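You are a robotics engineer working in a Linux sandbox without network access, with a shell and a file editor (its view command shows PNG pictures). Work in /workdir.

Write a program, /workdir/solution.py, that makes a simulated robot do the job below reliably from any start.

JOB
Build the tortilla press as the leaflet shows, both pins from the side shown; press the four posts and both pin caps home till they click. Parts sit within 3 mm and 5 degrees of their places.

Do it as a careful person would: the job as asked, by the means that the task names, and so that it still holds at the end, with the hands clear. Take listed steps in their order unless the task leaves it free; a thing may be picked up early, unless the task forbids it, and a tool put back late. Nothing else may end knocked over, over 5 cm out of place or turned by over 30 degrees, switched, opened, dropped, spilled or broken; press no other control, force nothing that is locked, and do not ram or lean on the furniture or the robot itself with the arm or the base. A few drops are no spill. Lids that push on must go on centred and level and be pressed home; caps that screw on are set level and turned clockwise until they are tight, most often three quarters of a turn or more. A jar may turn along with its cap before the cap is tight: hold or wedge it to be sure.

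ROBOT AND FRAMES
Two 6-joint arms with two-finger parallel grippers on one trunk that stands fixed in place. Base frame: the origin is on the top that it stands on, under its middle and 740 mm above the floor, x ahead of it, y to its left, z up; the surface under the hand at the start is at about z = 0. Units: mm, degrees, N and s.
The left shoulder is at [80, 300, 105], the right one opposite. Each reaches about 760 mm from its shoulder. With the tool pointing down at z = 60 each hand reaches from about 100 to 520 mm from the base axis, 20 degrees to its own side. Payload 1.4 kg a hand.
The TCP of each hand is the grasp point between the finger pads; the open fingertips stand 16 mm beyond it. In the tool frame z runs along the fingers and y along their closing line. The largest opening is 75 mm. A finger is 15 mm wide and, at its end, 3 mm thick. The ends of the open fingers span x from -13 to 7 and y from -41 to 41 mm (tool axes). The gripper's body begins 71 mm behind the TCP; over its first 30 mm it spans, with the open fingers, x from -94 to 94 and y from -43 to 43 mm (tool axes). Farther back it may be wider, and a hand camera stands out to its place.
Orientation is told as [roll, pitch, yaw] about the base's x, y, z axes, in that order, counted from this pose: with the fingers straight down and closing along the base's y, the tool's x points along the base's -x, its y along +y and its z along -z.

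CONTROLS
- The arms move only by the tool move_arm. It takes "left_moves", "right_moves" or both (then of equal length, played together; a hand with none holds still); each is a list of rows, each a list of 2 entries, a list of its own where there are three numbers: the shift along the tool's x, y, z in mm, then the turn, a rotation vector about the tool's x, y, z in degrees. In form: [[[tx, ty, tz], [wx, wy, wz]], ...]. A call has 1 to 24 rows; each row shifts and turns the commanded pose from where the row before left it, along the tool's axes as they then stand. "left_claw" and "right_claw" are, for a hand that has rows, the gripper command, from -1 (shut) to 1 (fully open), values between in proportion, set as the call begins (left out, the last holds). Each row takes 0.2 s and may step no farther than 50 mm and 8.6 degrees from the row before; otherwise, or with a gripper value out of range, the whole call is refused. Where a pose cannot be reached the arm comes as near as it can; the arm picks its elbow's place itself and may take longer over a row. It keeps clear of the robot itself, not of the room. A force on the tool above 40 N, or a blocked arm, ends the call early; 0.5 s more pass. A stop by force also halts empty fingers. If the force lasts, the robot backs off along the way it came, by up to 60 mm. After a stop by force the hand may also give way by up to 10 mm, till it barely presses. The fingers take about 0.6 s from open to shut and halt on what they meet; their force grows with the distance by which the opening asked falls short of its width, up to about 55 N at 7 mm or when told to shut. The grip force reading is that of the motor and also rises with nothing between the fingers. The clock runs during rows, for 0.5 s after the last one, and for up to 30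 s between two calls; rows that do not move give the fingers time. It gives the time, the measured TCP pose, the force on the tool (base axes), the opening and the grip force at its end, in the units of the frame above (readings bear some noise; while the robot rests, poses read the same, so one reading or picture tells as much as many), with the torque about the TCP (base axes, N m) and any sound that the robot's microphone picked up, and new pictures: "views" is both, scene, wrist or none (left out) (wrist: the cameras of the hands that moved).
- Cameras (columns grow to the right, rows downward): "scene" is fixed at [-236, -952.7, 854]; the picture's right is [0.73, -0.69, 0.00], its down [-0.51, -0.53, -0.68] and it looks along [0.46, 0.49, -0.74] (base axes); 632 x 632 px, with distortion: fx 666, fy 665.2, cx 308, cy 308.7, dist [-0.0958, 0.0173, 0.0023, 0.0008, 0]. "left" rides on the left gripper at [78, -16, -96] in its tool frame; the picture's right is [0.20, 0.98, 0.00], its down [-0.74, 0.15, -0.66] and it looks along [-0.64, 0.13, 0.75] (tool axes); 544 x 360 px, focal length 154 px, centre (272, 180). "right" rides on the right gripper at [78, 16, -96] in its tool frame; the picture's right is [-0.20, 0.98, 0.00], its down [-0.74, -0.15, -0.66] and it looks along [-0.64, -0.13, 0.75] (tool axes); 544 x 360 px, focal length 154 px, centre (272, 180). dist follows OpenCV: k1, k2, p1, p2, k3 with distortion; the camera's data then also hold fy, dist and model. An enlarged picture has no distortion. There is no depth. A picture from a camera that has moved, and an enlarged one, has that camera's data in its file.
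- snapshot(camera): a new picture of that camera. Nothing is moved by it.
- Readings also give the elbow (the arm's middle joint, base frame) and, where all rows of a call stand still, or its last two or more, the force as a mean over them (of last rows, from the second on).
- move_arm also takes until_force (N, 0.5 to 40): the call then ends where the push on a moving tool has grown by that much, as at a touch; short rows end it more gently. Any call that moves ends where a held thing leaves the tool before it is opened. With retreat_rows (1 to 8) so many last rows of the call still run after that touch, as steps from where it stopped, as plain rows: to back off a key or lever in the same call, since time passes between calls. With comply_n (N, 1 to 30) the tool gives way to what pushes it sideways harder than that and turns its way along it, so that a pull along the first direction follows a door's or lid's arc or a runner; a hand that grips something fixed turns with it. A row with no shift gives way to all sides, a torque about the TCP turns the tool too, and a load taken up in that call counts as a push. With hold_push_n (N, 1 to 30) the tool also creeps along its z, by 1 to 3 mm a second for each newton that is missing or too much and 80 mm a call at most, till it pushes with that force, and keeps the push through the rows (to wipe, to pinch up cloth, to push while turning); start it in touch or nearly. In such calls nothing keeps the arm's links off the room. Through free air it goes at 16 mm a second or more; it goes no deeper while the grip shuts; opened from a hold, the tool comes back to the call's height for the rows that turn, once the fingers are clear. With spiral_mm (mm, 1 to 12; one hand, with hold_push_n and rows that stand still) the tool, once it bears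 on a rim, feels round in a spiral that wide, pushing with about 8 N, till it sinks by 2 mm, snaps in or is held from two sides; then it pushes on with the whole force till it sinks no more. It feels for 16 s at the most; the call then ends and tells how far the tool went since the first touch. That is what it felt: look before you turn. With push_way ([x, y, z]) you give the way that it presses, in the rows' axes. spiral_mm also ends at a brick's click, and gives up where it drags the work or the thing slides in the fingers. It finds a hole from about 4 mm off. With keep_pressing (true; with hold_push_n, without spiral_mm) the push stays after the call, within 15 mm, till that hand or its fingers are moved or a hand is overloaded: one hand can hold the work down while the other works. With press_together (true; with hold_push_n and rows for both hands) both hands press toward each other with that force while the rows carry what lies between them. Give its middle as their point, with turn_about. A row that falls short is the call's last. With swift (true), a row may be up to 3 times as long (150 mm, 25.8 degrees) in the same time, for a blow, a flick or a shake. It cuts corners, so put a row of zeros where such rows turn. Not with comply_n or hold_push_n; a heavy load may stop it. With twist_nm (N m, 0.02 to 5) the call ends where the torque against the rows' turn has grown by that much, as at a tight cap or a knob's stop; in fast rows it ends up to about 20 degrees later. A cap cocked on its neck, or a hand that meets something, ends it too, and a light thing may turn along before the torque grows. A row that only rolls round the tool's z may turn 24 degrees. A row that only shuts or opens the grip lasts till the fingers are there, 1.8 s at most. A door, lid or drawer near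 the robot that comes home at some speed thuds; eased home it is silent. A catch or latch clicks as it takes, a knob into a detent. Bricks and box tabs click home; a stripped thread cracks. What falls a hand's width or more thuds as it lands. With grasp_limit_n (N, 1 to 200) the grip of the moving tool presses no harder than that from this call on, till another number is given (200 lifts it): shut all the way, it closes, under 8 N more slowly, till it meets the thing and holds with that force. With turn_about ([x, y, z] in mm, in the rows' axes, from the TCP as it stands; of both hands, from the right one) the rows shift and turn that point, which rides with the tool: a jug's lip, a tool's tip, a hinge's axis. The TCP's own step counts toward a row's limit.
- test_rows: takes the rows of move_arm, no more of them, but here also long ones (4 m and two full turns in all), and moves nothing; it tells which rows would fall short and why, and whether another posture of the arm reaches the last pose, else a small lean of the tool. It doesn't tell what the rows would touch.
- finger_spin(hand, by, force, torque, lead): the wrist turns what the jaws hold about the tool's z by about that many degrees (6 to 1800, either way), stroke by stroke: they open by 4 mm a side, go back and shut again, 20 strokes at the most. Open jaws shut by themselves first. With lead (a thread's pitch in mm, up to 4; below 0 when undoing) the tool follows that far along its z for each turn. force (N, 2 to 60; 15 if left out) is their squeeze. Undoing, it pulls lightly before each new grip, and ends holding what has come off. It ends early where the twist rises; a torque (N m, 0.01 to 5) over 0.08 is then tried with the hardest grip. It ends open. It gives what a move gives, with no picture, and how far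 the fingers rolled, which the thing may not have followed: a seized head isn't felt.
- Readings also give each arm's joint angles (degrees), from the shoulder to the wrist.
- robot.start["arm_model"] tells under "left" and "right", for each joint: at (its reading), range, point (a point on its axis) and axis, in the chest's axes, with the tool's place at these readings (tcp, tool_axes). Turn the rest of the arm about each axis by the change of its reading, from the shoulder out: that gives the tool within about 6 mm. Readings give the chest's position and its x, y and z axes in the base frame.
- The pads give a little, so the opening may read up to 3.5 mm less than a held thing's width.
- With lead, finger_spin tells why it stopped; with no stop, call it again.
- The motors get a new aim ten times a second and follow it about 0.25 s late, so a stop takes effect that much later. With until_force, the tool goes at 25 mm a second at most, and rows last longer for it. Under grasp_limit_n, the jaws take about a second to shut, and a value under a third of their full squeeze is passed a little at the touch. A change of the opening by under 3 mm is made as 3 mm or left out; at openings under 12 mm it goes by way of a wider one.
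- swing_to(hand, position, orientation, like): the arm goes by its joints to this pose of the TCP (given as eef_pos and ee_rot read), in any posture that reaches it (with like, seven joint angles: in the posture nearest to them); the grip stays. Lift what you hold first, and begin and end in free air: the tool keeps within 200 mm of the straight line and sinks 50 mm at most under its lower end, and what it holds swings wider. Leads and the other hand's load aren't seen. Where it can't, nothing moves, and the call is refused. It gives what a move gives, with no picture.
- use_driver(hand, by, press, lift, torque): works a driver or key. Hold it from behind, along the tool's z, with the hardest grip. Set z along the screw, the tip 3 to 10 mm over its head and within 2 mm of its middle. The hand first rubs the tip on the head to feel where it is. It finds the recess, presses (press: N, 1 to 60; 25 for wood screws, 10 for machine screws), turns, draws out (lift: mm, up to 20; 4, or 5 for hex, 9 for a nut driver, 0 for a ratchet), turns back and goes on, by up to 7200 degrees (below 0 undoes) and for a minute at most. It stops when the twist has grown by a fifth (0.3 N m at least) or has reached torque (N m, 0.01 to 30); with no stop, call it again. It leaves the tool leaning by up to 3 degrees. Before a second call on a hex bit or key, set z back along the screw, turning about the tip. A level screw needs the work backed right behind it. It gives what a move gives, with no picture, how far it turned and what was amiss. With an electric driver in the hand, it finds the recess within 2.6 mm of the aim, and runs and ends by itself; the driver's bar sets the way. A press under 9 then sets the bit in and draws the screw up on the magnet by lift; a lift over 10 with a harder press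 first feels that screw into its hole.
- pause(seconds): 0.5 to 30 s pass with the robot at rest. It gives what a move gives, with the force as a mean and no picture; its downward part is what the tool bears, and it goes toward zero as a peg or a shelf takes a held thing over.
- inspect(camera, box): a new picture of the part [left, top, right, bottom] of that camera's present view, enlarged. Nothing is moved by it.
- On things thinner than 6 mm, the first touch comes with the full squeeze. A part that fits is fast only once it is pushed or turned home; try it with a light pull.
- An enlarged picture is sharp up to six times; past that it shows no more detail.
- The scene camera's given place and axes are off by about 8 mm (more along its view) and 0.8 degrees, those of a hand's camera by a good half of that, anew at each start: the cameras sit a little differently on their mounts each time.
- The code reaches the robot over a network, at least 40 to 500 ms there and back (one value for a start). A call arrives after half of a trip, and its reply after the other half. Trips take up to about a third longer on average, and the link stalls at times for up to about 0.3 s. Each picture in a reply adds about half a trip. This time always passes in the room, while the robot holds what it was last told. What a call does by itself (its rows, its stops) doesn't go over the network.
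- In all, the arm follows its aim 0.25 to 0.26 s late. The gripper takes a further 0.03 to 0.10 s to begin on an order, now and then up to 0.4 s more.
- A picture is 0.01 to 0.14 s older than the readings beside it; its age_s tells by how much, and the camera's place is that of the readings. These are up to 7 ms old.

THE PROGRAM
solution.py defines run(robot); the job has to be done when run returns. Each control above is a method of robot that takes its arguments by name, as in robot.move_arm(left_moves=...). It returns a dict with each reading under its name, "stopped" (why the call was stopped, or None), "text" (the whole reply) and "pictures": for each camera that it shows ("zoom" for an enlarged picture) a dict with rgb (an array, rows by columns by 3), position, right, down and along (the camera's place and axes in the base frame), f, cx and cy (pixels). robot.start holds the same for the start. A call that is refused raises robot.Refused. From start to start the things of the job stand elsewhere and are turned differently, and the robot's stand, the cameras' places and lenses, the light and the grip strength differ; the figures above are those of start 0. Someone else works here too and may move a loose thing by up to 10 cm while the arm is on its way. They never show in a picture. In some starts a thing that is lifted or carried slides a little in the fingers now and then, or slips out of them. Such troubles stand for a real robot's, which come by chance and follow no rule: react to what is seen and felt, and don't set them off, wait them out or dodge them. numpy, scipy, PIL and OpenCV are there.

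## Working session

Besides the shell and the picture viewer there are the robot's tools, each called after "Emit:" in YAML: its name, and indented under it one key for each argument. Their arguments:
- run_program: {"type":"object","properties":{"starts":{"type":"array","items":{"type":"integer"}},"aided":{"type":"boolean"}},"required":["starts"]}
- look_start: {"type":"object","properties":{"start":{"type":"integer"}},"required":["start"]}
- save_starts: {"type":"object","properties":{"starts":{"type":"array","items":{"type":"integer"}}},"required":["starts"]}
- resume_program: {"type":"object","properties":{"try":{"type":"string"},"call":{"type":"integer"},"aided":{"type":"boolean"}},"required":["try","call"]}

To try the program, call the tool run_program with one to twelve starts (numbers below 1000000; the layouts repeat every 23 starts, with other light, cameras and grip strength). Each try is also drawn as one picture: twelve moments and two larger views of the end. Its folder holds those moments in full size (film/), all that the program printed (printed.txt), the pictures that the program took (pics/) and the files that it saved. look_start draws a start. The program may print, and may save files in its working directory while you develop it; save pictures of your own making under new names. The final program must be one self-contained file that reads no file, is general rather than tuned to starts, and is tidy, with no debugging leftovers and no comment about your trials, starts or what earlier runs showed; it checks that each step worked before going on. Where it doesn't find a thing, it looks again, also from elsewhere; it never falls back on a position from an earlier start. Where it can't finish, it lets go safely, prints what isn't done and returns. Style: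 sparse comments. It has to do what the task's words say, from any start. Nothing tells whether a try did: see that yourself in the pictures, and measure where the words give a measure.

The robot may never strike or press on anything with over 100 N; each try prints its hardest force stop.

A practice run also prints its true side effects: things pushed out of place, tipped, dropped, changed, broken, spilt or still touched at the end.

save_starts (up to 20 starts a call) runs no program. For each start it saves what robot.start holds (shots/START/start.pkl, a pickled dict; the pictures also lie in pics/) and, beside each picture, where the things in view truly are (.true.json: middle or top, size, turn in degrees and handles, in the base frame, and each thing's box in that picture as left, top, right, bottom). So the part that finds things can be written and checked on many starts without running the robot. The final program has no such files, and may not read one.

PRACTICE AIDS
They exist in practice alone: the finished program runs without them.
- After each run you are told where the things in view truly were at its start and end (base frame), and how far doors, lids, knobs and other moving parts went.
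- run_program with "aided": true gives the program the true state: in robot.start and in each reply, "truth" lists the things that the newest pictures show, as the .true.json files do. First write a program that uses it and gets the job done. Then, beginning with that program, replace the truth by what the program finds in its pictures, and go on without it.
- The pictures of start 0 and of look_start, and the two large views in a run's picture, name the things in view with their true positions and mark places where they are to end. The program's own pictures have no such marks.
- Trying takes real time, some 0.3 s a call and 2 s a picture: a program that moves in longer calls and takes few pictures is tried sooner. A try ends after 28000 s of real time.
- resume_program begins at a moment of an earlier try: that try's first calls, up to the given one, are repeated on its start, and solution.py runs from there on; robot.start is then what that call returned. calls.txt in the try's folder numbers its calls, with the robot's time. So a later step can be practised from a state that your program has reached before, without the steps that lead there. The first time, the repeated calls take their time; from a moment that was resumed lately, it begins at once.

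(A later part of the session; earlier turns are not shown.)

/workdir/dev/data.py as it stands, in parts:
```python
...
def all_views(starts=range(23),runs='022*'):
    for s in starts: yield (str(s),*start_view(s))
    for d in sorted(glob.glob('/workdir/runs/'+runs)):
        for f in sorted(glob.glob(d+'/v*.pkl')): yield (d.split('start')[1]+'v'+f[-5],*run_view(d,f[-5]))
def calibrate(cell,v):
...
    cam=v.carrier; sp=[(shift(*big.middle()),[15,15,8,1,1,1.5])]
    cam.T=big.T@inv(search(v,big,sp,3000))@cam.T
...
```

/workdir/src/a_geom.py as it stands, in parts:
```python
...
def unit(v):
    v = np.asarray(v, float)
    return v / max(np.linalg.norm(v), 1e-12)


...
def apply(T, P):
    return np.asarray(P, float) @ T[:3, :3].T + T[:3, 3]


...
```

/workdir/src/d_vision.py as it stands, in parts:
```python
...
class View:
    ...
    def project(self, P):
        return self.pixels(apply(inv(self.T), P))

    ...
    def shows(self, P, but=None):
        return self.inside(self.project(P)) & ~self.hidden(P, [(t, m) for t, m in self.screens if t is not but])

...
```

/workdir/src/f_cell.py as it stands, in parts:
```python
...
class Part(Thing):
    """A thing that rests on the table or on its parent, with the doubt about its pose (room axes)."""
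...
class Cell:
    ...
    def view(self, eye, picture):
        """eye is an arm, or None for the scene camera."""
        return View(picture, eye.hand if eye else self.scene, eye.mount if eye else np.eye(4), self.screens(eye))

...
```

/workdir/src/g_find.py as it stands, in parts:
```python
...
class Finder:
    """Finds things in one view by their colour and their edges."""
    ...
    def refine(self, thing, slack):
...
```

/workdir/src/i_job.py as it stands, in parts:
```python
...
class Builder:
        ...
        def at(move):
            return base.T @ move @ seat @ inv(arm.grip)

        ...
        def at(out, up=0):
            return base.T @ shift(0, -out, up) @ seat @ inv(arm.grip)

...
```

```bash
cd /workdir; cat src/i_job.py
```

```text
ROUND, SPINS = ("pin", "cap"), range(-45, 46, 15)


class Builder:
    def __init__(self, cell):
        self.cell = cell
        self.base = cell.named("base")[0]

    def loose(self, name):
        return [t for t in self.cell.named(name) if not t.built]

    def check_grip(self, arm, width):
        if not width - 5 < arm.gap < width + 3:
            raise Lost(arm.held)

    def pick(self, part, step):
        cell, arm, g = self.cell, step.arm, step.grasp
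        part.T = planned = step.source[1]
        on_part = g.T
        resting = [part.parent, part] if part.parent else [part]
        cell.park(cell.other(arm))
        cell.travel(arm, shift(0, 0, 40) @ part.T @ on_part, g.opening)
        for height in (22, 22, None):
            aimed = inv(arm.hand.T) @ part.T
            cell.observe(arm, resting, part.corners(), 45 if part.parent else 14)
            distance, angle = apart(planned @ on_part, part.T @ on_part)
            if distance > 12 or angle > 12:
                raise Trouble(f"the {part.name} has moved")
            distance, angle = apart(aimed @ on_part, inv(arm.hand.T) @ part.T @ on_part)
            if distance < 4 and angle < 3 or height is None:
                break
            arm.settle(shift(0, 0, height) @ part.T @ on_part)
        arm.settle(shift(0, 0, 18) @ part.T @ on_part)
        arm.settle(part.T @ on_part, 8, 2)
        arm.set_gap(0)
        arm.held, arm.grip, arm.width = part, inv(on_part), g.width
        slip = (inv(arm.hand.T) @ part.T @ on_part)[:3, 3]
        arm.grip = arm.first_grip = shift(slip[0], 0, slip[2]) @ arm.grip
        part.parent = part.floor = None
        self.check_grip(arm, g.width)
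        arm.glide(shift(0, 0, 38) @ arm.hand.T)
        arm.loosen(2 * (g.width == 30))
        self.check_grip(arm, g.width)

    def steer(self, arm, T, pace=12, within=2.5):
        arm.settle(T @ inv(arm.grip), pace, within)
        self.check_grip(arm, arm.width)

    def let_go(self, arm, opening, parent, floor, way=(0, 0, 40)):
        part, arm.held = arm.held, None
        part.parent, part.floor, part.doubt = parent, floor, Part.PUT
        arm.set_gap(opening)
        arm.glide(shift(*way) @ arm.hand.T, 12)
        part.level()

    def put_down(self, part, step):
        cell, arm, (station, target) = self.cell, step.arm, step.target
        parent = station.on or min((t for t in cell.things if t is not part), key=lambda t: np.linalg.norm(t.middle() - target[:3, 3]))
        spot = inv(parent.T) @ target
        floor = apply(target, part.shape.corners())[:, 2].min()
        cell.travel(arm, shift(0, 0, 40) @ target @ inv(arm.grip))
        self.check_grip(arm, arm.width)
        for height in (8, None):
            focus = np.vstack([part.corners(), apply(parent.T @ spot, part.shape.corners())] + [parent.corners()] * (not station.on))
            cell.observe(arm, [parent], focus, 45)
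            if height:
                self.steer(arm, shift(0, 0, height) @ parent.T @ spot)
        arm.glide(shift(0, 0, -0.8) @ parent.T @ spot @ inv(arm.grip), 3, touching=True)
        self.let_go(arm, step.grasp.opening, station.on, floor)

    def post_stations(self, post):
        height, out = POSTS[post.name][1], []
        for x, y in ((-25, -55), (-25, 0), (-25, 55), (25, -55), (25, 55)):
            for yaw in range(0, 360, 20):
                T = self.base.T @ flat(x, y, yaw, DECK)
                if yaw < 180:
                    out.append(Station([T, T @ HALF_TURN], on=self.base))
                if x < 0:
                    T = self.base.T @ flat(0, 0.9 * y, yaw, DECK + 8) @ pose(rot(X * 90)) @ shift(0, 0, -height / 2)
                    out.append(Station([T, T @ HALF_TURN], on=self.base))
        return out

    def table_stations(self, part):
        """Free places near a large part where it can be laid down, turned."""
        cell, out = self.cell, []
        outline = part.shape.edges[::12, :3]
        known = ConvexHull(np.vstack([t.corners()[:, :2] for t in cell.things])).equations
        for dx in (-70, 0, 70):
            for dy in (-70, 0, 70):
                for yaw in range(0, 360, 30):
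                    T = flat(part.T[0, 3] + dx, part.T[1, 3] + dy, yaw)
                    P = apply(T, outline) * (1, 1, 0) + 18 * Z
                    if (known[:, :2] @ T[:2, 3] + known[:, 2]).max() < -40 and cell.gaps(P, np.zeros(len(P)), [part]).min() > 15:
                        out.append(Station([T], cost=np.hypot(dx, dy) / 100))
        return out

    def fetch(self, part, grasps, stations, goal):
        """Takes up a part, if need be by way of other places, till a hand holds it as its goal needs."""
        for _ in range(6):
            steps = Planner(self.cell, part, grasps, [Station(spun(part.T, SPINS) if part.name in ROUND else [part.T])] + stations(part) + [goal()]).solve()
            self.pick(part, steps[0])
            if len(steps) == 1:
                return steps[0]
            self.put_down(part, steps[0])
        raise Trouble(f"the {part.name} cannot be taken in the right way")

    def miss(self, part, seat, point=(0, 0, 0)):
        """How far a point of the part is from where it is in the seat, in the axes of the base."""
        return apply(inv(self.base.T) @ part.T, point) - apply(seat, point)

    def fit_post(self, name, side):
        cell, base, (width, height, x) = self.cell, self.base, POSTS[name]
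        post = min(self.loose(name), key=lambda t: np.linalg.norm(t.middle() - base.middle()))
        seat = shift(x, side * POST_Y, DECK - SOCKET_DEPTH)
        step = self.fetch(post, post_grasps(width, height), self.post_stations, lambda: Station(
            [base.T @ seat, base.T @ seat @ HALF_TURN], [(0, 0, 45)], price=lambda arm, tools: (tilt_of(tools) / 9) ** 2))
        arm = step.arm
        if step.target[1][:3, 0] @ base.T[:3, 0] < 0:
            seat = seat @ HALF_TURN

        def above(z):
            return base.T @ shift(0, 0, z) @ seat @ inv(arm.grip)

        def off_centre():
            return np.abs(self.miss(post, seat)[:2]).max()

        def look():
            cell.observe(arm, [base], apply(base.T @ seat, [(0, 0, 15), (0, 0, 60)]), 70)

        cell.travel(arm, above(45))
        self.check_grip(arm, arm.width)
        look()
        for _ in range(14):
            for _ in range(3):
                arm.arrive(above(SOCKET_DEPTH + 4), 12 * Z)
                if off_centre() < 1.2:
                    break
            self.check_grip(arm, arm.width)
            look()
            if off_centre() < 1.3:
                arm.glide(above(6), 4, touching=True)
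                if self.miss(post, seat)[2] < SOCKET_DEPTH - 4.5:
                    break
                look()
        else:
            raise Trouble(f"the {name} does not find its socket")
        clicks = cell.clicks
        for z in (-8, -13, -18, -23, -28):
            if arm.glide(above(z), 4, touching=True)["stopped"] or cell.clicks > clicks or arm.force[2] > 32:
                break
        arm.glide(above(0), 5, touching=True)
        self.let_go(arm, step.grasp.opening, base, None)
        cell.things.remove(post)
        base.shape = base.shape.joined(post.shape, seat)

    def lay(self, part, grasps, seat, hover, lower):
        """Lays the lid or the lever between the posts."""
        cell, base = self.cell, self.base
        step = self.fetch(part, fitting(part.shape, grasps), self.table_stations, lambda: Station(
            [base.T @ seat], [(0, 0, 40), base.T[:3, :3] @ hover], price=lambda arm, tools: (tilt_of(tools) / 30) ** 2))
        arm = step.arm

        def at(move):
            return base.T @ move @ seat @ inv(arm.grip)

        def look():
            self.check_grip(arm, arm.width)
            cell.observe(arm, [base], base.corners(), 10, cell.witness(None, base, np.vstack([base.corners(), part.corners()]), 10))
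            log('  lay', part.name, [self.miss(part, seat, p).round(1) for p in ((-100, 0, 0), (100, 0, 0))], arm.force)

        cell.travel(arm, at(shift(*hover)))
        look()
        side = max((-1, 1), key=lambda s: arm.chain.slack(arm.joints_for(at(shift(0, 0, hover[2] / 2) @ about(seat[:3, 3], 12 * s * X)))))
        lower(arm, at, look, side)
        arm.glide(at(shift(0, 0, -1.5)), 3, touching=True)
        self.let_go(arm, step.grasp.opening, base, None)
        part.doubt = np.array([2, 2, 2, 1, 1, 1.0])
        cell.observe(arm, [base, part], base.corners(), 10, cell.witness(None, base, np.vstack([base.corners(), part.corners()]), 10))
        log('  laid', part.name, [self.miss(part, seat, p).round(1) for p in ((-100, 0, 0), (100, 0, 0))])
        part.built = True

    def fit_lid(self):
        def lower(arm, at, look, side):
            rolled = about((0, -15 * side, DECK + 17), 11 * side * X)
            arm.glide(at(shift(5, 0, 54)), 10)
            look()
            arm.trace([at(shift(-1.5, 0, 55)), at(shift(-1.5, 0, 39)), at(shift(-1, 3.5 * side, 35) @ rolled)], 6)
            look()
            arm.trace([at(shift(-1, 3.5 * side, 25.5) @ rolled), at(shift(-1, -2.5 * side, 25.5) @ rolled), at(shift(-1, -2.2 * side, 23)), at(shift(0, 0, 12))], 4)
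            look()
            arm.glide(at(shift(0, 0, 4)), 4, touching=True)
            look()

        self.lay(self.cell.named("lid")[0], bar_grasps(4.5, 32, (-10, 0, 10)), shift(0, 0, DECK), (18, 0, 66), lower)

    def fit_lever(self):
        def lower(arm, at, look, side):
            edge = (112, -15 * side, DECK + 42)
            pitched = about(edge, 6.8 * Y)
            rolled = pitched @ about(edge, 13 * side * X)
            arm.glide(at(shift(0, 3.5 * side, 11) @ rolled), 10)
            look()
            arm.trace([at(shift(0, 3.5 * side, 0) @ rolled), at(shift(0, -2.5 * side, 0) @ rolled), at(shift(0, -2.2 * side, 0) @ pitched)], 4)
            look()
            arm.glide(at(shift(0, 0, 1) @ about(edge, 0.7 * Y)), 4, touching=True)
            look()

        self.lay(self.cell.named("lever")[0], bar_grasps(19, 14, (-12, 0, 12)), shift(0, 0, DECK + 42), (0, 0, 48), lower)

    def round_stations(self, part):
        cell, out = self.cell, []
        spots = [(x, y, 0) for x in (-80, 0, 80) for y in (-140, 140)]
        if part.name == "cap":
            spots += [(x, y, DECK + 17) for x in (-35, 35) for y in (-50, 50)]
        for x, y, z in spots:
            for yaw in range(0, 360, 30):
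                T = self.base.T @ flat(x, y, yaw, z + 8.9)
                if part.name == "pin":
                    T = T @ shift(0, -30) @ about((0, 7.6, -8.9), -4 * X)
                P = apply(T, part.shape.corners()) * (1, 1, 0) + (z + 18) * Z
                if cell.gaps(P, np.zeros(len(P)), [part]).min() > 14:
                    out.append(Station(spun(T, SPINS), cost=1.0 * (z > 0), on=self.base))
        return out

    def axle_station(self, seat, side, way, sight=1.0, alone=False):
        """A pin or cap at its seat, coming from one side; the hand's camera should look along it."""
        T, out = self.base.T @ seat, side * self.base.T[:3, 1]

        def price(arm, tools):
            ray = tools[..., :3, :] @ arm.mount[:, 3] - (T[:3, 3] - 40 * out)
            askew = np.degrees(np.arccos(ray @ out / np.linalg.norm(ray, axis=-1)))
            corners = tools[..., None, :3, :] @ np.column_stack([Planner.EXTREMES[:, :3], np.ones(4)])[:, :, None]
            beyond = (Planner.EXTREMES[:, 3] - (corners[..., 0] - self.base.T[:3, 3]) @ out).max(-1)
            fits = (arm.sign * out[1] > 0) & ((sight == 0) | (np.abs(tools[..., :3, 1] @ out) < 0.5)) & (alone | (beyond < -2))
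            return np.where(fits, sight * (askew / 45) ** 2, np.inf)

        return Station(spun(T, range(-40, 41, 10)), [way * out, way * out + 35 * Z], -20 * out * (not alone), price=price)

    def spin_of(self, step, seat):
        return seat @ pose(rot(Y * rotvec((self.base.T @ seat)[:3, :3].T @ step.target[1][:3, :3])[1]))

    def fit_pin(self, x, z):
        cell, base, pin = self.cell, self.base, self.loose("pin")[0]
        seat, tip = shift(x, -POST_Y - 15.6, z), 84 * Y
        step = self.fetch(pin, round_grasps(-2.5, False), self.round_stations, lambda: self.axle_station(shift(0, -16) @ seat, -1, 70, alone=True))
        arm, seat = step.arm, self.spin_of(step, seat)

        def at(out, up=0):
            return base.T @ shift(0, -out, up) @ seat @ inv(arm.grip)

        def look():
            self.check_grip(arm, arm.width)
            focus = np.vstack([pin.corners(), apply(base.T @ seat, (0, 8, 0))])
            cell.observe(arm, [base], focus, 60, cell.witness(None, base, focus, 80))
            log('  pin', self.miss(pin, seat).round(1), self.miss(pin, seat, tip).round(1), arm.force, base.T[:2, 3])

        cell.travel(arm, at(92, 35))
        look()
        arm.glide(at(92))
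        for _ in range(10):
            arm.arrive(at(81), -12 * base.T[:3, 1])
            look()
            if np.hypot(*self.miss(pin, seat, tip)[::2]) < 1.6:
                break
        for out in (66, 50, 33, 16):
            arm.glide(at(out), 5, touching=True)
            base.doubt = np.array([2, 4, 0.2, 0.15, 0.15, 1.5])
            look()
        self.let_go(arm, step.grasp.opening, base, None)
        pin.built = True
        return pin

    def fit_cap(self, pin, x, z):
        cell, base, cap = self.cell, self.base, self.loose("cap")[0]
        seat, home = shift(x, POST_Y + 18, z), shift(x, -POST_Y - 15.6, z)
        step = self.fetch(cap, round_grasps(3, True), self.round_stations, lambda: self.axle_station(seat, 1, 25))
        arm, seat = step.arm, self.spin_of(step, seat)

        def at(out, up=0):
            return base.T @ shift(0, out, up) @ seat @ inv(arm.grip)

        def look():
            self.check_grip(arm, arm.width)
            focus = np.vstack([cap.corners(), apply(base.T @ seat, (0, -10, 0))])
            cell.observe(arm, [base], focus, 70, cell.witness(None, base, focus, 80))
            log('  cap', self.miss(cap, seat, -9 * Y).round(1), arm.force, backer.force, base.T[:2, 3])

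        backing = Planner(cell, pin, head_pushes(), [self.axle_station(home, -1, 24, 0)] * 2).solve()[0]
        backer, g, home = backing.arm, backing.grasp, self.spin_of(backing, home)

        def backing_at(out, up=0):
            return base.T @ shift(0, -out, up) @ home @ g.T

        cell.travel(arm, at(28, 35))
        look()
        arm.glide(at(28))
        cell.travel(backer, backing_at(8 - self.miss(pin, home)[1], 30), 0)
        for up in (0, None):
            cell.observe(backer, [base, pin], pin.corners(), 60)
            if up is not None:
                backer.settle(backing_at(8 - self.miss(pin, home)[1], up), 8, 2)
        backer.glide(backing_at(0), 4, touching=True)
        pin.T = base.T @ home
        for _ in range(10):
            arm.arrive(at(16), 12 * base.T[:3, 1])
            look()
            if np.hypot(*self.miss(cap, seat, -9 * Y)[::2]) < 1.6:
                break
        clicks, way = cell.clicks, base.T[:3, 1]
        arm.glide(at(5), 3, touching=True)
        pushes = {arm: (at(0), apply(base.T @ seat, 0 * Y), -way), backer: (backing_at(0), apply(base.T @ home, (0, -8, -2.5)), way)}
        for force in range(2, 45, 4):
            reply = cell.push(pushes, force)
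            log('  press', force, twist(inv(seat) @ inv(base.T) @ cap.T).round(1), twist(inv(home) @ inv(base.T) @ backer.hand.T @ inv(g.T)).round(1), arm.force, backer.force)
            if cell.clicks > clicks or reply["stopped"]:
                break
        cell.push(pushes, 0)
        self.let_go(arm, step.grasp.opening, base, None)
        backer.trace([backing_at(10), backing_at(14, 35)], 12)
        cap.built = True
```

```bash
cd /workdir; cat dev/hooks.py dev/b.sh dev/m2.py dev/m3.py dev/lg.sh dev/ov.py dev/fake.py dev/fk.sh dev/off.py
```

```text
import pickle, time, os, traceback, sys
np.set_printoptions(precision=2, suppress=True, linewidth=200)
LOG = open('log.txt', 'w')
STATE = dict(calls=0, obs=0, t0=time.time(), pics=[])
DUMP = True


def log(*a):
    print(f"[{STATE['calls']}]", *a, file=LOG, flush=True)


def _draw(view, things):
    im = np.ascontiguousarray(view.rgb).copy()
    for t in things:
        s = view.samples(t, 5)
        if len(s[0]) < 1: continue
        tr = edge_rows(view, t, s, 0.8)[2]
        for u, w in zip(view.project(apply(t.T, s[0])), tr):
            cv2.circle(im, tuple(int(v) for v in u * 16), 14, (0, 255, 0) if w > .5 else (255, 0, 255), -1, cv2.LINE_AA, 4)
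    return im


class Spy:
    def __init__(s, robot):
        s._r = robot; s.start = robot.start; s.Refused = robot.Refused

    def __getattr__(s, n):
        if n.startswith('_'): raise AttributeError(n)
        f = getattr(s._r, n)

        def g(**k):
            STATE['calls'] += 1
            r = f(**k)
            if n == 'move_arm':
                extra = [l for l in r['text'].split('\n') if not l.startswith(('left_', 'right_', 'chest', 't:', 'left joints', 'right joints'))]
                for h in ('left', 'right'):
                    if h + '_moves' in k:
                        log('   mv', h[0], len(k[h + '_moves']), 't', r['t'], r[h + '_eef_pos'], 'F', r[h + '_force'], 'gap', r[h + '_finger_gap'],
                            {a: np.round(b, 2).tolist() for a, b in k.items() if 'moves' not in a} or '', r['stopped'] or '', extra or '')
            if n == 'inspect': STATE['pics'] = STATE['pics'][-3:] + [{a: b for a, b in r['pictures']['zoom'].items() if a != 'rgb'}]
            if r.get('truth'): STATE['truth'] = r['truth']
            return r
        return g

    def __getstate__(s): return {}


def _wrap():
    observe, match, zoom, solve, fingers = Cell.observe, Cell.match, Cell.zoom, Planner.solve, Cell.find_fingers
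    os.makedirs('obs', exist_ok=True)
    seen = []

    def zoom2(self, *a, **k):
        v = zoom(self, *a, **k); seen.append(v); return v

    def match2(self, *a, **k):
        r = match(self, *a, **k); STATE['m'].append(f'{r[0]:.2f} {r[1].name}'); return r

    def observe2(self, arm, resting, focus, margin=10, witness=None):
        seen.clear(); STATE['m'] = []; STATE['obs'] += 1
        things = resting + [arm.held] * bool(arm.held)
        was = [inv(arm.hand.T) @ t.T for t in things]
        if DUMP:
            with open(f"obs/{STATE['calls'] + 1:04d}.pkl", 'wb') as f: _P(f).dump((self, arm, resting, focus, margin, witness and witness.carrier))
        try:
            return observe(self, arm, resting, focus, margin, witness)
        finally:
            log('obs', arm.side[0] + 'w' * bool(witness), STATE['m'], *[f"{t.name}: {twist(inv(w) @ inv(arm.hand.T) @ t.T).round(1)}" for t, w in zip(things, was)])
            for i, v in enumerate(seen + [witness] * bool(witness)):
                cv2.imwrite(f"obs/o{STATE['calls']:04d}_{i}.jpg", _draw(v, things)[:, :, ::-1], [1, 88])
            if DUMP:
                with open(f"obs/{STATE['calls']:04d}.pics", 'wb') as f: pickle.dump(STATE['pics'][-2:], f)

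    def solve2(self):
        t = time.time(); steps = solve(self)
        log('plan', self.part.name, f'{self.total:.1f} {time.time() - t:.1f}s', *[describe(s) for s in steps])
        return steps

    def fingers2(self, arm):
        m = arm.mount; r = fingers(self, arm); log('fingers', arm.side, r, twist(inv(m) @ arm.mount)); return r

    Cell.observe, Cell.match, Cell.zoom, Planner.solve, Cell.find_fingers = observe2, match2, zoom2, solve2, fingers2


def describe(s):
    a, b = s.source[1] @ s.grasp.T, s.target[1] @ s.grasp.T
    return f"| {s.arm.side[0]} w{s.grasp.width}/{s.grasp.opening} tilt {tilt_of(a) * np.sign(a[2, 0] + 1e-6):.0f}>{tilt_of(b) * np.sign(b[2, 0] + 1e-6):.0f} to {b[:3, 3].round()}"


NAMES = {'press base': 'base', 'press lid': 'lid', 'press lever': 'lever', 'hinge pin': 'pin', 'pin cap': 'cap', 'pin board': 'board', 'post rack': 'rack', 'gift crate': 'crate', 'cactus jelly jar': 'jar', 'tortilla press leaflet': 'leaflet'}


def true_parts(truth):
    out = []
    for t in truth:
        n, (x, y, z), yaw = NAMES.get(t['name'], t['name']), t['centre'], t['yaw']
        if n not in KINDS: continue
        if n in POSTS:
            w, h, _ = POSTS[n]
            T = flat(x, y, yaw + 270, 8) @ pose(rot(X * 90)) @ shift(0, 0, -h / 2) if t['tilt'] > 45 else flat(x, y, yaw + 90, z - h / 2)
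        else:
            T = {'pin': flat(x, y, yaw, z) @ shift(0, -38), 'cap': flat(x, y, yaw + 180, z)}.get(n, flat(x, y, yaw + 90) @ shift({'lid': -13, 'lever': -14.5}.get(n, 0)))
        out.append(Part(n, KINDS[n].shape, T))
        if n not in ROUND: out[-1].floor = 0
    return out


def from_truth(cell, truth):
    cell.things += true_parts(truth)
    if not cell.named('board'):
        p = cell.named('cap')[0]
        cell.things.append(Part('board', KINDS['board'].shape, p.T @ shift(*-np.array(CAP_PLACES[0])))); cell.things[-1].floor = 0
    for p in cell.named('pin') + cell.named('cap'): p.parent = cell.named('board')[0]




class _P(pickle.Pickler):
    def persistent_id(s, o):
        if isinstance(o, type) and globals().get(o.__name__) is o and o.__module__ == __name__: return o.__name__
        if isinstance(o, Shape) and hasattr(o, 'key'): return o.key
        if isinstance(o, Shape) and any(o is k.shape for k in KINDS.values()): return ('_kind', ([n for n, k in KINDS.items() if k.shape is o][0],))
        if isinstance(o, np.ndarray) and o.ndim == 3 and o.dtype == np.uint8: return ('_blank', o.shape)
        if isinstance(o, Spy) or callable(o) and getattr(o, '__name__', '') in ('<lambda>', 'price'): return 'None'


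class _U(pickle.Unpickler):
    def persistent_load(s, n): return globals().get(n) if isinstance(n, str) else globals()[n[0]](*n[1])


def _kind(n): return KINDS[n].shape


def _blank(*shape): return np.zeros(shape, np.uint8)


def _keyed(n, f):
    def g(*a):
        s = f(*a); s.key = (n, a); return s
    return g


for _n in [n for n in list(globals()) if n.endswith('_shape') and n != 'finger_shape']: globals()[_n] = _keyed(_n, globals()[_n])


def checkpoint(name, obj):
    log('checkpoint', name)
    with open(f'cp_{STATE["calls"]:04d}_{name}.pkl', 'wb') as f: _P(f).dump(obj)


def restore(robot, path):
    import glob
    path = sorted(glob.glob('/workdir/runs/' + path))[-1]
    obj = _U(open(path, 'rb')).load()
    STATE['calls'] = int(os.path.basename(path)[3:7])
    obj[0].cell.robot = Spy(robot)
    for t in obj[0].cell.things: t.name = NAMES.get(t.name, t.name)
    return obj


def _points(*names):
    def wrapped(n, f):
        def g(self, *a):
            checkpoint(n, (self, *a))
            return f(self, *a)
        return g
    for n in names: setattr(Builder, n, wrapped(n, getattr(Builder, n)))


def dev_scene(cell, base):
    v = cell.zoom(None, base.corners(), 40)
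    T = search(v, base, [(shift(*base.middle()), [15, 15, 8, .6, .6, 1.])], 3000)
    cell.scene.T = base.T @ inv(T) @ cell.scene.T
    log('scene', fit([(v, base)], [cell.scene], [Tie(None, cell.scene, shift(*base.middle()), [10, 10, 10, .8, .8, .8])]))
#!/bin/sh
cd /workdir; cat src/*.py dev/hooks.py dev/$1.py > solution.py; python3 -m py_compile solution.py; rm -rf __pycache__
def run(robot):
    _wrap(); _points('insert_post', 'fit_post')
    cell = Cell(Spy(robot))
    from_truth(cell, robot.start['truth'])
    for arm in cell.arms: cell.find_fingers(arm)
    b = Builder(cell)
    try:
        for name in POSTS:
            for side in (1, -1):
                b.fit_post(name, side)
        checkpoint('end', (b,))
    except Exception:
        traceback.print_exc(file=sys.stdout)
def run(robot):
    _wrap(); _points('fit_lever', 'fit_pin', 'fit_cap')
    b, x, z = restore(robot, '018*/cp_*fit_pin.pkl')
    cell = b.cell
    cell.named('pin board')[0].shape = board_shape()
    try:
        b.fit_cap(b.fit_pin(HINGE_X, 57), HINGE_X, 57)
        b.fit_lever()
        b.fit_cap(b.fit_pin(FULCRUM_X, 81), FULCRUM_X, 81)
        checkpoint('end', (b,))
    except Exception:
        traceback.print_exc(file=sys.stdout)
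#!/bin/sh
# lg.sh RUN [from] [to]: the log without plain moves
awk -v a=${2:-0} -v b=${3:-99999} '{n=substr($1,2)+0} n>=a&&n<=b' $(ls -d /workdir/runs/$1* | tail -1)/log.txt | grep -v -E "^\[[0-9]+\]    mv .*gap [0-9.]+ +(\{'(left|right)_claw': [-0-9.]+\})? *$" | sed 's/array//g; s/  */ /g' | cut -c1-${4:-190}
import sys,glob,cv2,numpy as np
d=sorted(glob.glob('/workdir/runs/'+sys.argv[1]+'*'))[-1]
lo,hi=(int(sys.argv[2]),int(sys.argv[3])) if len(sys.argv)>3 else (0,9999)
cols=int(sys.argv[4]) if len(sys.argv)>4 else 3
F=[f for f in sorted(glob.glob(d+'/obs/o[0-9]*.jpg')) if lo<=int(f[-10:-6])<=hi]
W=min(544,1632//cols); H=W*360//544
o=np.zeros((H*-(-len(F)//cols),W*min(cols,len(F)),3),np.uint8)
for k,f in enumerate(F):
    im=cv2.imread(f); s=min(W/im.shape[1],H/im.shape[0]); im=cv2.resize(im,None,fx=s,fy=s,interpolation=cv2.INTER_AREA)[:H,:W]
    cv2.putText(im,f[-10:-4],(3,14),0,.5,(0,255,255),1)
    o[k//cols*H:k//cols*H+im.shape[0],k%cols*W:k%cols*W+im.shape[1]]=im
cv2.imwrite('/workdir/dev/o.jpg',o,[1,90]); print(d,len(F))
exec(open('/workdir/dev/off.py').read())
def truth(s):
    T=[];seen=set()
    for c in ['scene','left','right']:
        for t in json.load(open(f'/workdir/shots/{s}/pics/000_{c}.true.json'))['things']:
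            k=(t['name'],tuple(t['centre']))
            if k not in seen: seen.add(k); T.append(t)
    N={t['name']:t for t in T}
    if 'tortilla press leaflet' not in N: T.append(dict(name='tortilla press leaflet',centre=[602,N['press base']['centre'][1]-30,0],yaw=-90))
    if 'pin board' not in N:
        p=max([t for t in T if t['name']=='hinge pin'],key=lambda t:t['centre'][0]); T.append(dict(name='pin board',centre=[p['centre'][0]-.5,p['centre'][1]+4,0],yaw=p['yaw']-90))
    return T
class Fake:
    Refused=Exception
    def __init__(s,n):
        s.start=pickle.load(open(f'/workdir/shots/{n}/start.pkl','rb')); s.r=dict(s.start); s.r.update(text='heard: snap',stopped=None); s.n=0
        s.T={h:pose(Rotation.from_euler('xyz',s.r[h+'_ee_rot'],degrees=True).as_matrix()@DOWN,s.r[h+'_eef_pos']) for h in ('left','right')}
    def move_arm(s,**k):
        s.n+=1
        for h in s.T:
            for t,w in k.get(h+'_moves',[]):
                assert np.linalg.norm(t)<=50 and np.linalg.norm(w)<=8.6,(t,w)
                s.T[h]=s.T[h]@pose(rot(w),t)
            if h+'_claw' in k: s.r[h+'_finger_gap']=max(37.5*(k[h+'_claw']+1),17.5*bool(s.cell.arms[h=='right'].held or 20<s.r[h+'_finger_gap']<50))
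            s.r[h+'_eef_pos']=s.T[h][:3,3].tolist(); s.r[h+'_ee_rot']=Rotation.from_matrix(s.T[h][:3,:3]@DOWN).as_euler('xyz',degrees=True).tolist()
        return dict(s.r)
def world(s):
    cell=Cell(Fake(s)); cell.robot.cell=cell; from_truth(cell,truth(s)); return cell
Cell.observe=lambda *a,**k: None
Cell.witness=lambda *a,**k: None
Builder.check_grip=lambda *a: None
solve=Planner.solve; PLANS=[]
def solve2(self):
    r=solve(self); PLANS.append((self.total,r)); return r
Planner.solve=solve2
def short(s):
    a,b=s.source[1]@s.grasp.T,s.target[1]@s.grasp.T
    return f"{s.arm.side[0]}{tilt_of(a)*np.sign(a[2,0]+1e-6):.0f}>{tilt_of(b)*np.sign(b[2,0]+1e-6):.0f}"
if __name__=='__main__':
  for s in map(int,sys.argv[1:]):
    cell=world(s); b=Builder(cell); out=[]; t0=time.time(); S={}
    def ideal(name,seat):
        for t in cell.arms: t.held=None
        p=b.loose(name)[0]; p.T=b.base.T@seat; p.built=True; p.parent=b.base; p.floor=None; return p
    for n,(w,h,x) in POSTS.items():
        for side,p in zip((1,-1),cell.named(n)): cell.things.remove(p); b.base.shape=b.base.shape.joined(p.shape,shift(x,side*POST_Y,12))
    steps=[('lid',b.fit_lid,('lid',shift(0,0,DECK))),('pin',lambda:b.fit_pin(100,57),('pin',shift(100,-55,57))),('cap',lambda:b.fit_cap([p for p in cell.named('pin') if p.built][-1],100,57),('cap',shift(100,41.7,57))),
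       ('lever',b.fit_lever,('lever',shift(0,0,DECK+42))),('pin',lambda:b.fit_pin(-104,81),('pin',shift(-104,-55,81))),('cap',lambda:b.fit_cap([p for p in cell.named('pin') if p.built][-1],-104,81),('cap',shift(-104,41.7,81)))]
    for n,f,i in steps:
        PLANS.clear(); e=''
        try: f()
        except IndexError: e='(unseen)'
        except Trouble as x: e='!!'+str(x)+'@'+','.join(str(fr.name) for fr in traceback.extract_tb(x.__traceback__)[-3:]); ideal(*i)
        out.append(n+' '+(f'{PLANS[0][0]:.0f} '+','.join(map(short,PLANS[0][1])) if PLANS else '')+(' b'+short(PLANS[-1][1][0]).split('>')[0] if n=='cap' and not e else '')+e)
    print(s,b.base.T[:2,3].round(),f'{time.time()-t0:.0f}s',' | '.join(out),flush=True)
#!/bin/sh
cd /workdir; (python3 dev/${F:-fake}.py 0 1 2 3 4 5 6 7 8 9 10 > /tmp/a.txt 2>&1 & python3 dev/${F:-fake}.py 11 12 13 14 15 16 17 18 19 20 21 22 > /tmp/b.txt 2>&1; wait); cat /tmp/a.txt /tmp/b.txt | sed 's/no hand can bring the [a-z ]* to its place@fetch,solve2,solve/NOPLAN/g'
import sys,glob,json,os
os.makedirs('/tmp/off',exist_ok=True); os.chdir('/tmp/off')
exec(compile(''.join(open(f).read() for f in sorted(glob.glob('/workdir/src/*.py')))+open('/workdir/dev/hooks.py').read(),'all','exec'))
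class R: start={}; Refused=Exception
```

```bash
cd /workdir; cat dev/data.py dev/f4.py dev/f4.sh dev/f5.py dev/m5.py dev/lay2.py; python3 dev/lay2.py | cut -c1-250
```

```text
src=open('/workdir/dev/fake.py').read(); exec(src[:src.index('Cell.observe=')])
def start_view(s):
    cell=world(s); p=dict(cell.picture('scene'))
    K=np.array([[p['f'],0,p['cx']-.5],[0,p.get('fy',p['f']),p['cy']-.5],[0,0,1]]); K2=np.array([[p['f']*2,0,p['cx']*2-.5],[0,p['f']*2,p['cy']*2-.5],[0,0,1]])
    m=cv2.initUndistortRectifyMap(K,np.array(p['dist']),None,K2,(1264,1264),cv2.CV_32FC1)
    return cell,None,dict(rgb=cv2.remap(np.ascontiguousarray(p['rgb']),*m,cv2.INTER_CUBIC),f=2*p['f'],cx=2*p['cx'],cy=2*p['cy'])
def run_view(d,k):
    cell,eye,p=_U(open(f'{d}/v{k}.pkl','rb')).load(); p['rgb']=cv2.imread(f'{d}/v{k}.png')[:,:,::-1]
    cell.things=[]; from_truth(cell,pickle.load(open(d+'/truth.pkl','rb')))
    return cell,eye,p
def all_views(starts=range(23),runs='022*'):
    for s in starts: yield (str(s),*start_view(s))
    for d in sorted(glob.glob('/workdir/runs/'+runs)):
        for f in sorted(glob.glob(d+'/v*.pkl')): yield (d.split('start')[1]+'v'+f[-5],*run_view(d,f[-5]))
def calibrate(cell,v):
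    big=max([t for t in cell.things if t.name in('base','lid','rack','board')],key=lambda t:len(v.samples(t)[0]))
    cam=v.carrier; sp=[(shift(*big.middle()),[15,15,8,1,1,1.5])]
    cam.T=big.T@inv(search(v,big,sp,3000))@cam.T
    return fit([(v,t) for t in cell.things if t.name in ('base','lid','rack','board','lever')],[cam],[Tie(None,cam,*sp[0])])
src=open('/workdir/dev/f1.py').read(); exec(src[:src.index('if __name__')])
np.seterr(all='ignore')
L=[]
def log(*a): L.append(a)
for tag,cell,eye,p in all_views([int(a) for a in sys.argv[2:]],sys.argv[1]):
    if eye: calibrate(cell,cell.view(eye,p))
    true,cell.things=cell.things,[]; L.clear()
    t0=time.time(); S=Survey(cell); S.unseen=np.ones(len(S.grid)); v=cell.view(eye,p); S.examine(v)
    off=np.median([t.middle()-min(true,key=lambda u:np.linalg.norm(u.middle()-t.middle())+99*(u.name!=t.name)).middle() for t in cell.things] or [0*Z],0)
    for t in true: t.T=shift(*off)@t.T
    E=[(t.name,*err(t,true)) for t in cell.things]
    v.screens=[(a,m) for a,m in v.screens if a not in cell.things]
    miss=[(t.name,round(len(v.samples(t)[0])/max(1,len(v.samples(t,4,True)[0])),1)) for t in true if not any(u.name==t.name and np.linalg.norm(u.middle()-t.middle())<25 for u in cell.things)]
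    print(tag,f'{time.time()-t0:.0f}s off',off.round()[:2],'n',len(E),'BAD',[(n,round(a),round(b)) for n,a,b in E if a>9 or b>6],'MISS',[m for m in miss if m[1]>.5],'hints',len(S.hints),flush=True)
    pickle.dump(L,open(f'/tmp/off/L{tag}.pkl','wb'))
cd /workdir; (python3 dev/f4.py none 0 1 2 3 4 5 6 7 8 9 10 11 12 13 14 > /tmp/a.txt 2>&1 & python3 dev/f4.py '022*' 15 16 17 18 19 20 21 22 > /tmp/b.txt 2>&1; wait); cat /tmp/a.txt /tmp/b.txt | sed "s/'//g; s/BAD \[\] //; s/MISS \[\] //; s/, / /g"
src=open('/workdir/dev/f1.py').read(); exec(src[:src.index('if __name__')])
o=[]
for spec in sys.argv[1:]:
    tag,name=spec.split(':'); name=name.replace('_',' ')
    cell,eye,p=start_view(int(tag)) if 'v' not in tag else run_view(glob.glob('/workdir/runs/02*start'+tag.split('v')[0])[0],tag[-1])
    if eye or name not in('base','lid'): calibrate(cell,cell.view(eye,p))
    true=cell.things; cell.things=[t for t in true if list(KINDS).index(t.name)<list(KINDS).index(name)]
    v=cell.view(eye,p); f=Finder(cell,v); f.depth_doubt=20 if name in('base','lid') and not eye else 4
    G=f.guesses(name,KINDS[name].shape); S=f.sightings(name,KINDS[name].shape)
    print(spec,[tuple(int(x) for x in err(Part(name,KINDS[name].shape,T),true)) for T in G],['%.2f %.2f %d'%s[:3]+' e%d/%d'%err(s.thing,true) for s in S[:3]])
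    t=max([t for t in true if t.name==name],key=lambda t:len(v.samples(t)[0]))
    im=_draw(v,[s.thing for s in S[:2]]); im[f.cover(0)]//=2; m=f.colours[KINDS[name].colour]; e=m^np.roll(m,1,0); im[e]=(0,255,255)
    uv=v.project(t.corners()); c=(uv.max(0)+uv.min(0))/2; h=max(90,np.ptp(uv,axis=0).max()*.7); s=240/h
    o.append(cv2.warpAffine(im,np.float32([[s,0,240-s*c[0]],[0,s,240-s*c[1]]]),(480,480),flags=cv2.INTER_AREA))
o+=[o[0]*0]*(-len(o)%4)
cv2.imwrite('/workdir/dev/o.jpg',np.vstack([np.hstack(o[i:i+4]) for i in range(0,len(o),4)])[:,:,::-1],[1,90])
def run(robot):
    _wrap()
    cell = Cell(Spy(robot))
    from_truth(cell, robot.start['truth'])
    for arm in cell.arms: cell.find_fingers(arm)
    for arm in cell.arms: cell.park(arm)
    out = []
    seen = {}
    def keep(eye, v):
        for t in robot.start['truth'] + STATE.get('truth', []): seen[t['name'], tuple(t['centre'])] = t
        k = len(out)
        cv2.imwrite(f'v{k}.png', v.rgb[:, :, ::-1])
        with open(f'v{k}.pkl', 'wb') as f: _P(f).dump((cell, eye, dict(f=v.f, cx=v.centre[0] + .5, cy=v.centre[1] + .5)))
        out.append(k); log('view', k, v.rgb.shape, v.f, v.T[:3, 3])
    grid = np.array([(x, y, 0) for x in range(-20, 700, 40) for y in range(-820, 820, 40)], float)
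    keep(None, cell.mosaic(None, grid, 1.5))
    by = cell.named('press base')[0].T[1, 3]
    for x, y in ((330, by), (200, by - 300), (440, by - 250), (300, by + 290), (120, by - 50)):
        arm = cell.arms[bool(y < 0)]
        cell.park(cell.other(arm))
        if cell.overlook([arm], np.array([x, y, 0.]), 340):
            keep(arm, cell.mosaic(arm, (x, y, 0) + 190 * spokes(Z, 12), 1.4))
    pickle.dump(list(seen.values()), open('truth.pkl', 'wb'))
import json,pickle,numpy as np
for s in range(23):
    T={}
    seen=set()
    for c in ['scene','left','right']:
        for t in json.load(open(f'shots/{s}/pics/000_{c}.true.json'))['things']:
            k=(t['name'],tuple(t['centre']))
            if k in seen: continue
            seen.add(k); T.setdefault(t['name'],[]).append(t)
    d=pickle.load(open(f'shots/{s}/start.pkl','rb'))
    f=lambda n:' '.join(f"({int(t['centre'][0])},{int(t['centre'][1])},{int(t['yaw'])})" for t in T.get(n,[]))
    print(s,'B',f('press base'),'L',f('press lid'),'V',f('press lever'),'R',f('post rack'),'PB',f('pin board'),'s',f('short post'),'t',f('tall post'),'lf',f('tortilla press leaflet'), '' if abs(d['right_eef_pos'][0]-400)<10 else d['right_eef_pos'])
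0 B (289,-369,-88) L (225,-131,58) V (389,-70,-2) R (205,-545,-90) PB  s (398,-738,159) (102,-501,-73) t (69,-693,-45) (402,-669,-1) lf (559,-427,-89) 
1 B (345,-28,-92) L (233,165,87) V (350,296,88) R (255,-195,-90) PB (252,-350,-79) s (157,-69,-125) (440,-227,37) t (84,-74,-108) (410,-376,179) lf (601,-72,-88) 
2 B (346,-217,-91) L (221,40,-82) V (384,34,-1) R (255,-395,-90) PB (300,-545,-96) s (70,-591,-46) (475,-356,54) t (385,-374,171) (461,-478,131) lf  [158.3, -538.5, 131.6]
3 B (345,71,-93) L (271,305,48) V (449,351,8) R (255,-95,-90) PB (369,-254,-101) s (134,-226,86) (157,-29,176) t (113,-94,174) (148,30,-12) lf (605,22,-92) 
4 B (340,70,-90) L (307,336,15) V (466,318,-1) R (255,-95,-90) PB (293,-262,-90) s (423,-159,-117) (125,-147,108) t (136,21,-161) (389,-65,-156) lf (599,78,-90) 
5 B (359,68,-91) L (251,283,99) V (456,343,9) R (255,-95,-90) PB (278,-243,-96) s (435,-125,-163) t (123,84,-141) (107,-52,117) lf (604,40,-90) 
6 B (358,-328,-92) L (189,-80,-98) V (417,-81,-7) R (255,-495,-90) PB (276,-650,-88) s (390,-463,-38) (57,-504,-103) t (452,-659,-51) (382,-532,-151) lf  [86.3, -642.5, 131.8]
7 B (357,23,-88) L (306,275,21) V (460,287,-4) R (255,-145,-90) PB (284,-302,-96) s (123,-159,92) (433,-241,130) t (91,-58,-74) (153,35,-58) lf (612,-12,-91) 
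8 B (318,-221,-93) L (226,31,-76) V (418,27,3) R (241,-385,-92) PB (285,-545,-90) s (92,-468,106) (472,-502,35) t (416,-374,-152) (153,-425,-97) lf  [70.2, -570.5, 127.0]
9 B (343,-10,-89) L (265,243,6) V (436,264,5) R (255,-195,-90) PB (211,-361,-94) s (446,-213,-118) (122,-121,44) t (154,17,124) (410,-145,145) lf  
10 B (340,70,-90) L (256,321,-169) V (474,344,-1) R (255,-95,-90) PB (299,-255,-89) s (406,209,151) (145,-96,77) t (53,-113,-40) (426,-90,-1) lf (605,139,-90) 
11 B (340,70,-90) L (340,326,3) V (460,320,0) R (255,-95,-90) PB (257,-234,-90) s (204,227,165) (145,151,138) t (391,-98,-81) (415,-209,-104) lf (597,43,-91) 
12 B (340,-330,-90) L (219,-107,-110) V (485,0,-23) R (255,-495,-90) PB (377,-664,-87) s (398,-541,22) (372,-467,-83) t (119,-603,111) (130,-427,103) lf  [86.1, -642.4, 131.9]
13 B (340,70,-90) L (290,314,-2) V (425,349,2) R (255,-95,-90) PB (240,-265,-85) s (155,196,-51) (126,-93,45) t (469,-247,-49) (139,40,-137) lf (595,33,-89) 
14 B (297,-17,-89) L (242,235,-91) V (502,240,25) R (258,-190,-90) PB (254,-361,-88) s (148,-226,109) (227,-257,-60) t (425,-280,59) (79,-86,-148) lf (596,-124,-90) 
15 B (340,-130,-90) L (239,98,-39) V (426,146,3) R (255,-295,-90) PB (255,-445,-82) s (441,-419,141) (142,-71,160) t (347,-296,78) (437,-273,48) lf  [158.2, -539.7, 131.1]
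16 B (356,81,-88) L (271,330,98) V (427,331,-4) R (255,-95,-90) PB (300,-249,-89) s (150,102,-82) (93,37,96) t (432,-87,-40) (354,-104,-93) lf (609,39,-89) 
17 B (340,20,-90) L (233,284,180) V (429,313,-22) R (255,-145,-90) PB (236,-287,-85) s (129,-12,64) (247,-385,-179) t (443,-154,173) (346,-109,-75) lf (609,40,-89) 
18 B (337,-238,-90) L (211,1,41) V (450,24,0) R (255,-395,-90) PB  s (136,-219,-25) (361,-406,104) t (49,-442,-35) (445,-374,39) lf (606,-229,-89) 
19 B (340,-30,-90) L (222,167,-96) V (451,214,8) R (255,-195,-90) PB (255,-345,-84) s (410,-176,-43) (340,-224,89) t (445,-346,1) (138,-69,78) lf  
20 B (328,-121,-92) L (201,89,-103) V (410,144,-11) R (255,-295,-90) PB (273,-440,-95) s (485,-395,-158) (124,-436,91) t (435,-270,133) (102,-165,114) lf  [158.7, -539.1, 131.1]
21 B (300,93,88) L (249,313,-105) V (557,275,-93) R (255,-95,-90) PB (288,-258,-92) s (415,-71,125) (127,-74,162) t (438,-284,159) (32,-140,163) lf (602,-84,-89) 
22 B (334,31,-91) L (272,244,98) V (425,298,-3) R (255,-145,-90) PB (348,-294,-90) s (392,-165,141) (117,-147,81) t (231,-351,-128) (147,11,-60) lf (602,53,-87) 
```

View /workdir/start0/pics/000_scene.png

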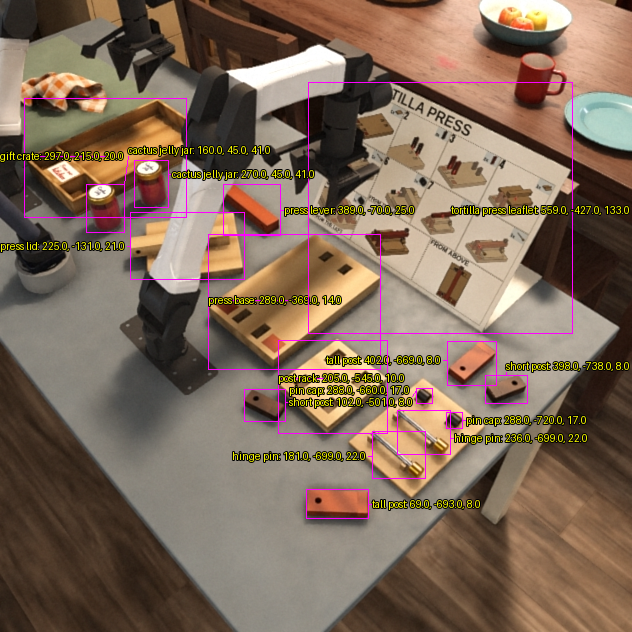

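```bash
cd /workdir; cat dev/f1.py; cat > dev/f6.py <<'E'
src=open('/workdir/dev/f1.py').read(); exec(src[:src.index('if __name__')])
name=sys.argv[1].replace('_',' ')
for tag,cell,eye,p in all_views([int(a) for a in sys.argv[3:]],sys.argv[2]):
    calibrate(cell,cell.view(eye,p))
    true=cell.things; cell.things=[t for t in true if list(KINDS).index(t.name)<list(KINDS).index(name)]
    v=cell.view(eye,p); f=Finder(cell,v)
    for t in [t for t in true if t.name==name]:
        out=[]
        for T in (t.T,t.T@KINDS[name].flip):
            u=Part(name,t.shape,T); r=f.refine(u,4); d=[]
            for spot in KINDS[name].spots:
                P, normal = apply(u.T, spot[:3]), u.T[:3, :3] @ spot[3]
                if v.shows(P, u).all() and normal @ unit(v.T[:3, 3] - P[0]) > 0.3:
                    tones = f.at(f.tones[..., 0], v.project(P)); d.append('%.2f'%(tones[1:].min() - tones[0]))
                else: d.append('-')
            out.append('%.2f %.2f %.1f'%r+' '+' '.join(d))
        if float(out[0].split()[1])>.3: print(tag,' | '.join(out),flush=True)
E
(python3 dev/f6.py lever none 0 1 2 3 4 5 6 7 8 9 10 11 12 13 14 > /tmp/a.txt 2>&1 & python3 dev/f6.py lever '022*' 15 16 17 18 19 20 21 22 > /tmp/b.txt 2>&1; wait); cat /tmp/a.txt /tmp/b.txt
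```

```text
exec(open('/workdir/dev/data.py').read())
def err(t,true):
    c=[u for u in true if u.name==t.name]
    if not c: return 999,0
    u=min(c,key=lambda u:np.linalg.norm(u.middle()-t.middle())); k={'pin':1,'cap':1,'tall post':2,'short post':2}.get(t.name,0)
    if t.name=='leaflet': return abs(apply(inv(u.T)@t.T,(-99,0,0))[0]+99),abs(rotvec(u.T[:3,:3].T@t.T[:3,:3])[2])
    a=np.degrees(np.arccos(np.clip(u.T[:3,k]@t.T[:3,k],-1,1)))
    return np.linalg.norm(u.middle()-t.middle()), {'jar':0,'crate':min(a,180-a),'rack':min(a,180-a)}.get(t.name,a)
if __name__=='__main__':
  for tag,cell,eye,p in all_views([int(a) for a in sys.argv[2:]],sys.argv[1]):
    calibrate(cell,cell.view(eye,p)); true,cell.things=cell.things,[]
    t0=time.time(); f=Finder(cell,cell.view(eye,p),np.array([0,0,3,.6,.6,0])); print('==',tag,f'{time.time()-t0:.1f}')
    for n,k in KINDS.items():
        t0=time.time(); G=f.guesses(n,k.shape); t1=time.time(); S=sorted([f.sight(n,k.shape,T) for T in G],key=lambda s:-s.score)
        print(f'  {n:10s} {t1-t0:.1f}+{time.time()-t1:.1f}',*['|%.2f %.2f %.2f %s'%(s.score,s.seen,s.margin,'OK' if e[0]<12 and e[1]<12 else 'FLIP' if e[0]<30 and e[1]>160 else '--') for s in S[:4] for e in [err(s.thing,true)]])
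0 0.63 0.56 -1.0 - - -0.04 | 0.56 0.60 -1.0 -0.01 - -
1 0.93 0.90 1.0 0.78 - - | 0.57 0.90 -1.0 -0.13 - -
2 0.79 1.00 0.0 1.05 - -0.33 | 0.56 1.00 -1.0 0.01 -0.06 -
3 0.83 0.86 0.0 1.39 - -0.35 | 0.62 0.91 -1.0 -0.01 -0.12 -
4 0.77 0.74 -0.3 - - 0.14 | 0.61 0.81 -1.0 -0.00 0.01 -
5 0.69 0.81 -1.0 - - -0.24 | 0.57 0.85 -1.0 -0.01 0.02 -
6 0.81 1.00 0.0 1.01 - -0.22 | 0.58 1.00 -1.0 -0.00 -0.07 -
7 0.82 0.96 0.0 1.63 - -0.38 | 0.58 0.98 -1.0 -0.00 -0.04 -
8 0.73 0.64 -1.0 - - -0.11 | 0.68 0.70 -0.9 0.02 - -
9 0.82 1.00 0.0 1.77 - -0.16 | 0.60 1.00 -0.9 0.02 -0.04 -
10 0.69 0.68 -1.0 - - -0.03 | 0.59 0.74 -1.0 -0.01 - -
11 0.68 0.38 -0.7 - - 0.06 | 0.59 0.43 0.0 - - -
12 0.94 1.00 1.0 1.17 - - | 0.59 1.00 -1.0 -0.00 - -
13 0.72 0.80 -1.0 - - -0.23 | 0.61 0.88 -0.9 -0.02 0.02 -
14 0.72 0.46 -1.0 - - -0.17 | 0.62 0.52 -0.9 0.02 - -
15 0.78 0.56 -0.5 - - 0.10 | 0.65 0.62 -0.9 0.03 - -
16 0.97 0.82 1.0 0.90 - - | 0.66 0.78 -1.0 - -0.04 -
17 0.93 0.86 1.0 1.32 - - | 0.62 0.89 -1.0 -0.09 - -
18 0.75 1.00 0.1 0.59 - 0.03 | 0.52 1.00 -1.0 -0.00 -0.08 -
19 0.71 0.51 1.0 1.08 - - | 0.36 0.50 -1.0 - -0.09 -
20 0.76 0.66 -1.0 - - -0.13 | 0.70 0.71 -0.8 0.03 - -
21 0.80 0.56 0.0 - - - | 0.58 0.54 0.0 - - -
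22 0.80 1.00 0.0 1.77 - -0.21 | 0.67 1.00 -1.0 0.02 -0.00 -
28v0 0.86 1.00 0.0 1.56 - -0.20 | 0.61 1.00 -1.0 -0.01 -0.00 -
28v1 0.72 0.46 -1.0 - - -0.22 | 0.69 0.47 -1.0 0.00 - -
28v4 0.79 0.75 -1.0 - - -0.10 | 0.69 0.85 -0.9 0.03 -0.06 -
35v0 1.03 1.00 1.0 1.31 - - | 0.65 1.00 -1.0 -0.03 - -
35v4 0.76 0.34 -1.0 - - -0.08 | 0.55 0.40 -1.0 -0.01 - -
```

```bash
cd /workdir; python3 dev/f5.py 28v0:lever 28v4:lever 35v0:lever 7:lever 2>&1 | tail -5; ls runs/022_start28 runs/021_start13 runs/021_start13/obs | head -80
```

```text
28v0:lever [(23, 179), (146, 171), (321, 34), (294, 30), (305, 39), (214, 87), (397, 133)] ['0.60 1.00 0 e31/179', '0.39 0.82 1 e147/178', '0.22 0.50 1 e295/43']
28v4:lever [(33, 179), (192, 135), (145, 179), (88, 0), (169, 74), (303, 87), (130, 103)] ['0.77 0.90 0 e31/179', '0.63 0.38 0 e88/0', '0.55 0.65 0 e144/179']
35v0:lever [(11, 0), (332, 10), (592, 179), (363, 141), (762, 65), (465, 175), (721, 143)] ['1.03 1.00 1 e0/0', '0.48 1.00 1 e330/12', '0.47 1.00 0 e586/175']
7:lever [(7, 1), (165, 102), (183, 150), (732, 78), (566, 166), (135, 22), (630, 86)] ['0.82 0.96 0 e0/0', '0.38 0.58 1 e558/160', '0.37 0.76 1 e136/24']
runs/021_start13:
calls.txt
film
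film.png
log.txt
obs
pics
printed.txt
solution.py

runs/021_start13/obs:
0310.pics
0310.pkl
0316.pics
0316.pkl
0318.pics
0318.pkl
0325.pics
0325.pkl
0332.pics
0332.pkl
0335.pics
0335.pkl
0338.pics
0338.pkl
0342.pics
0342.pkl
0345.pics
0345.pkl
0348.pics
0348.pkl
o0310_0.jpg
o0316_0.jpg
o0318_0.jpg
o0325_0.jpg
o0332_0.jpg
o0332_1.jpg
o0335_0.jpg
o0338_0.jpg
o0342_0.jpg
o0345_0.jpg
o0348_0.jpg

runs/022_start28:
calls.txt
film
film.png
log.txt
obs
pics
printed.txt
solution.py
truth.pkl
v0.pkl
v0.png
v1.pkl
v1.png
v2.pkl
v2.png
v3.pkl
v3.png
v4.pkl
v4.png
v5.pkl
v5.png
```

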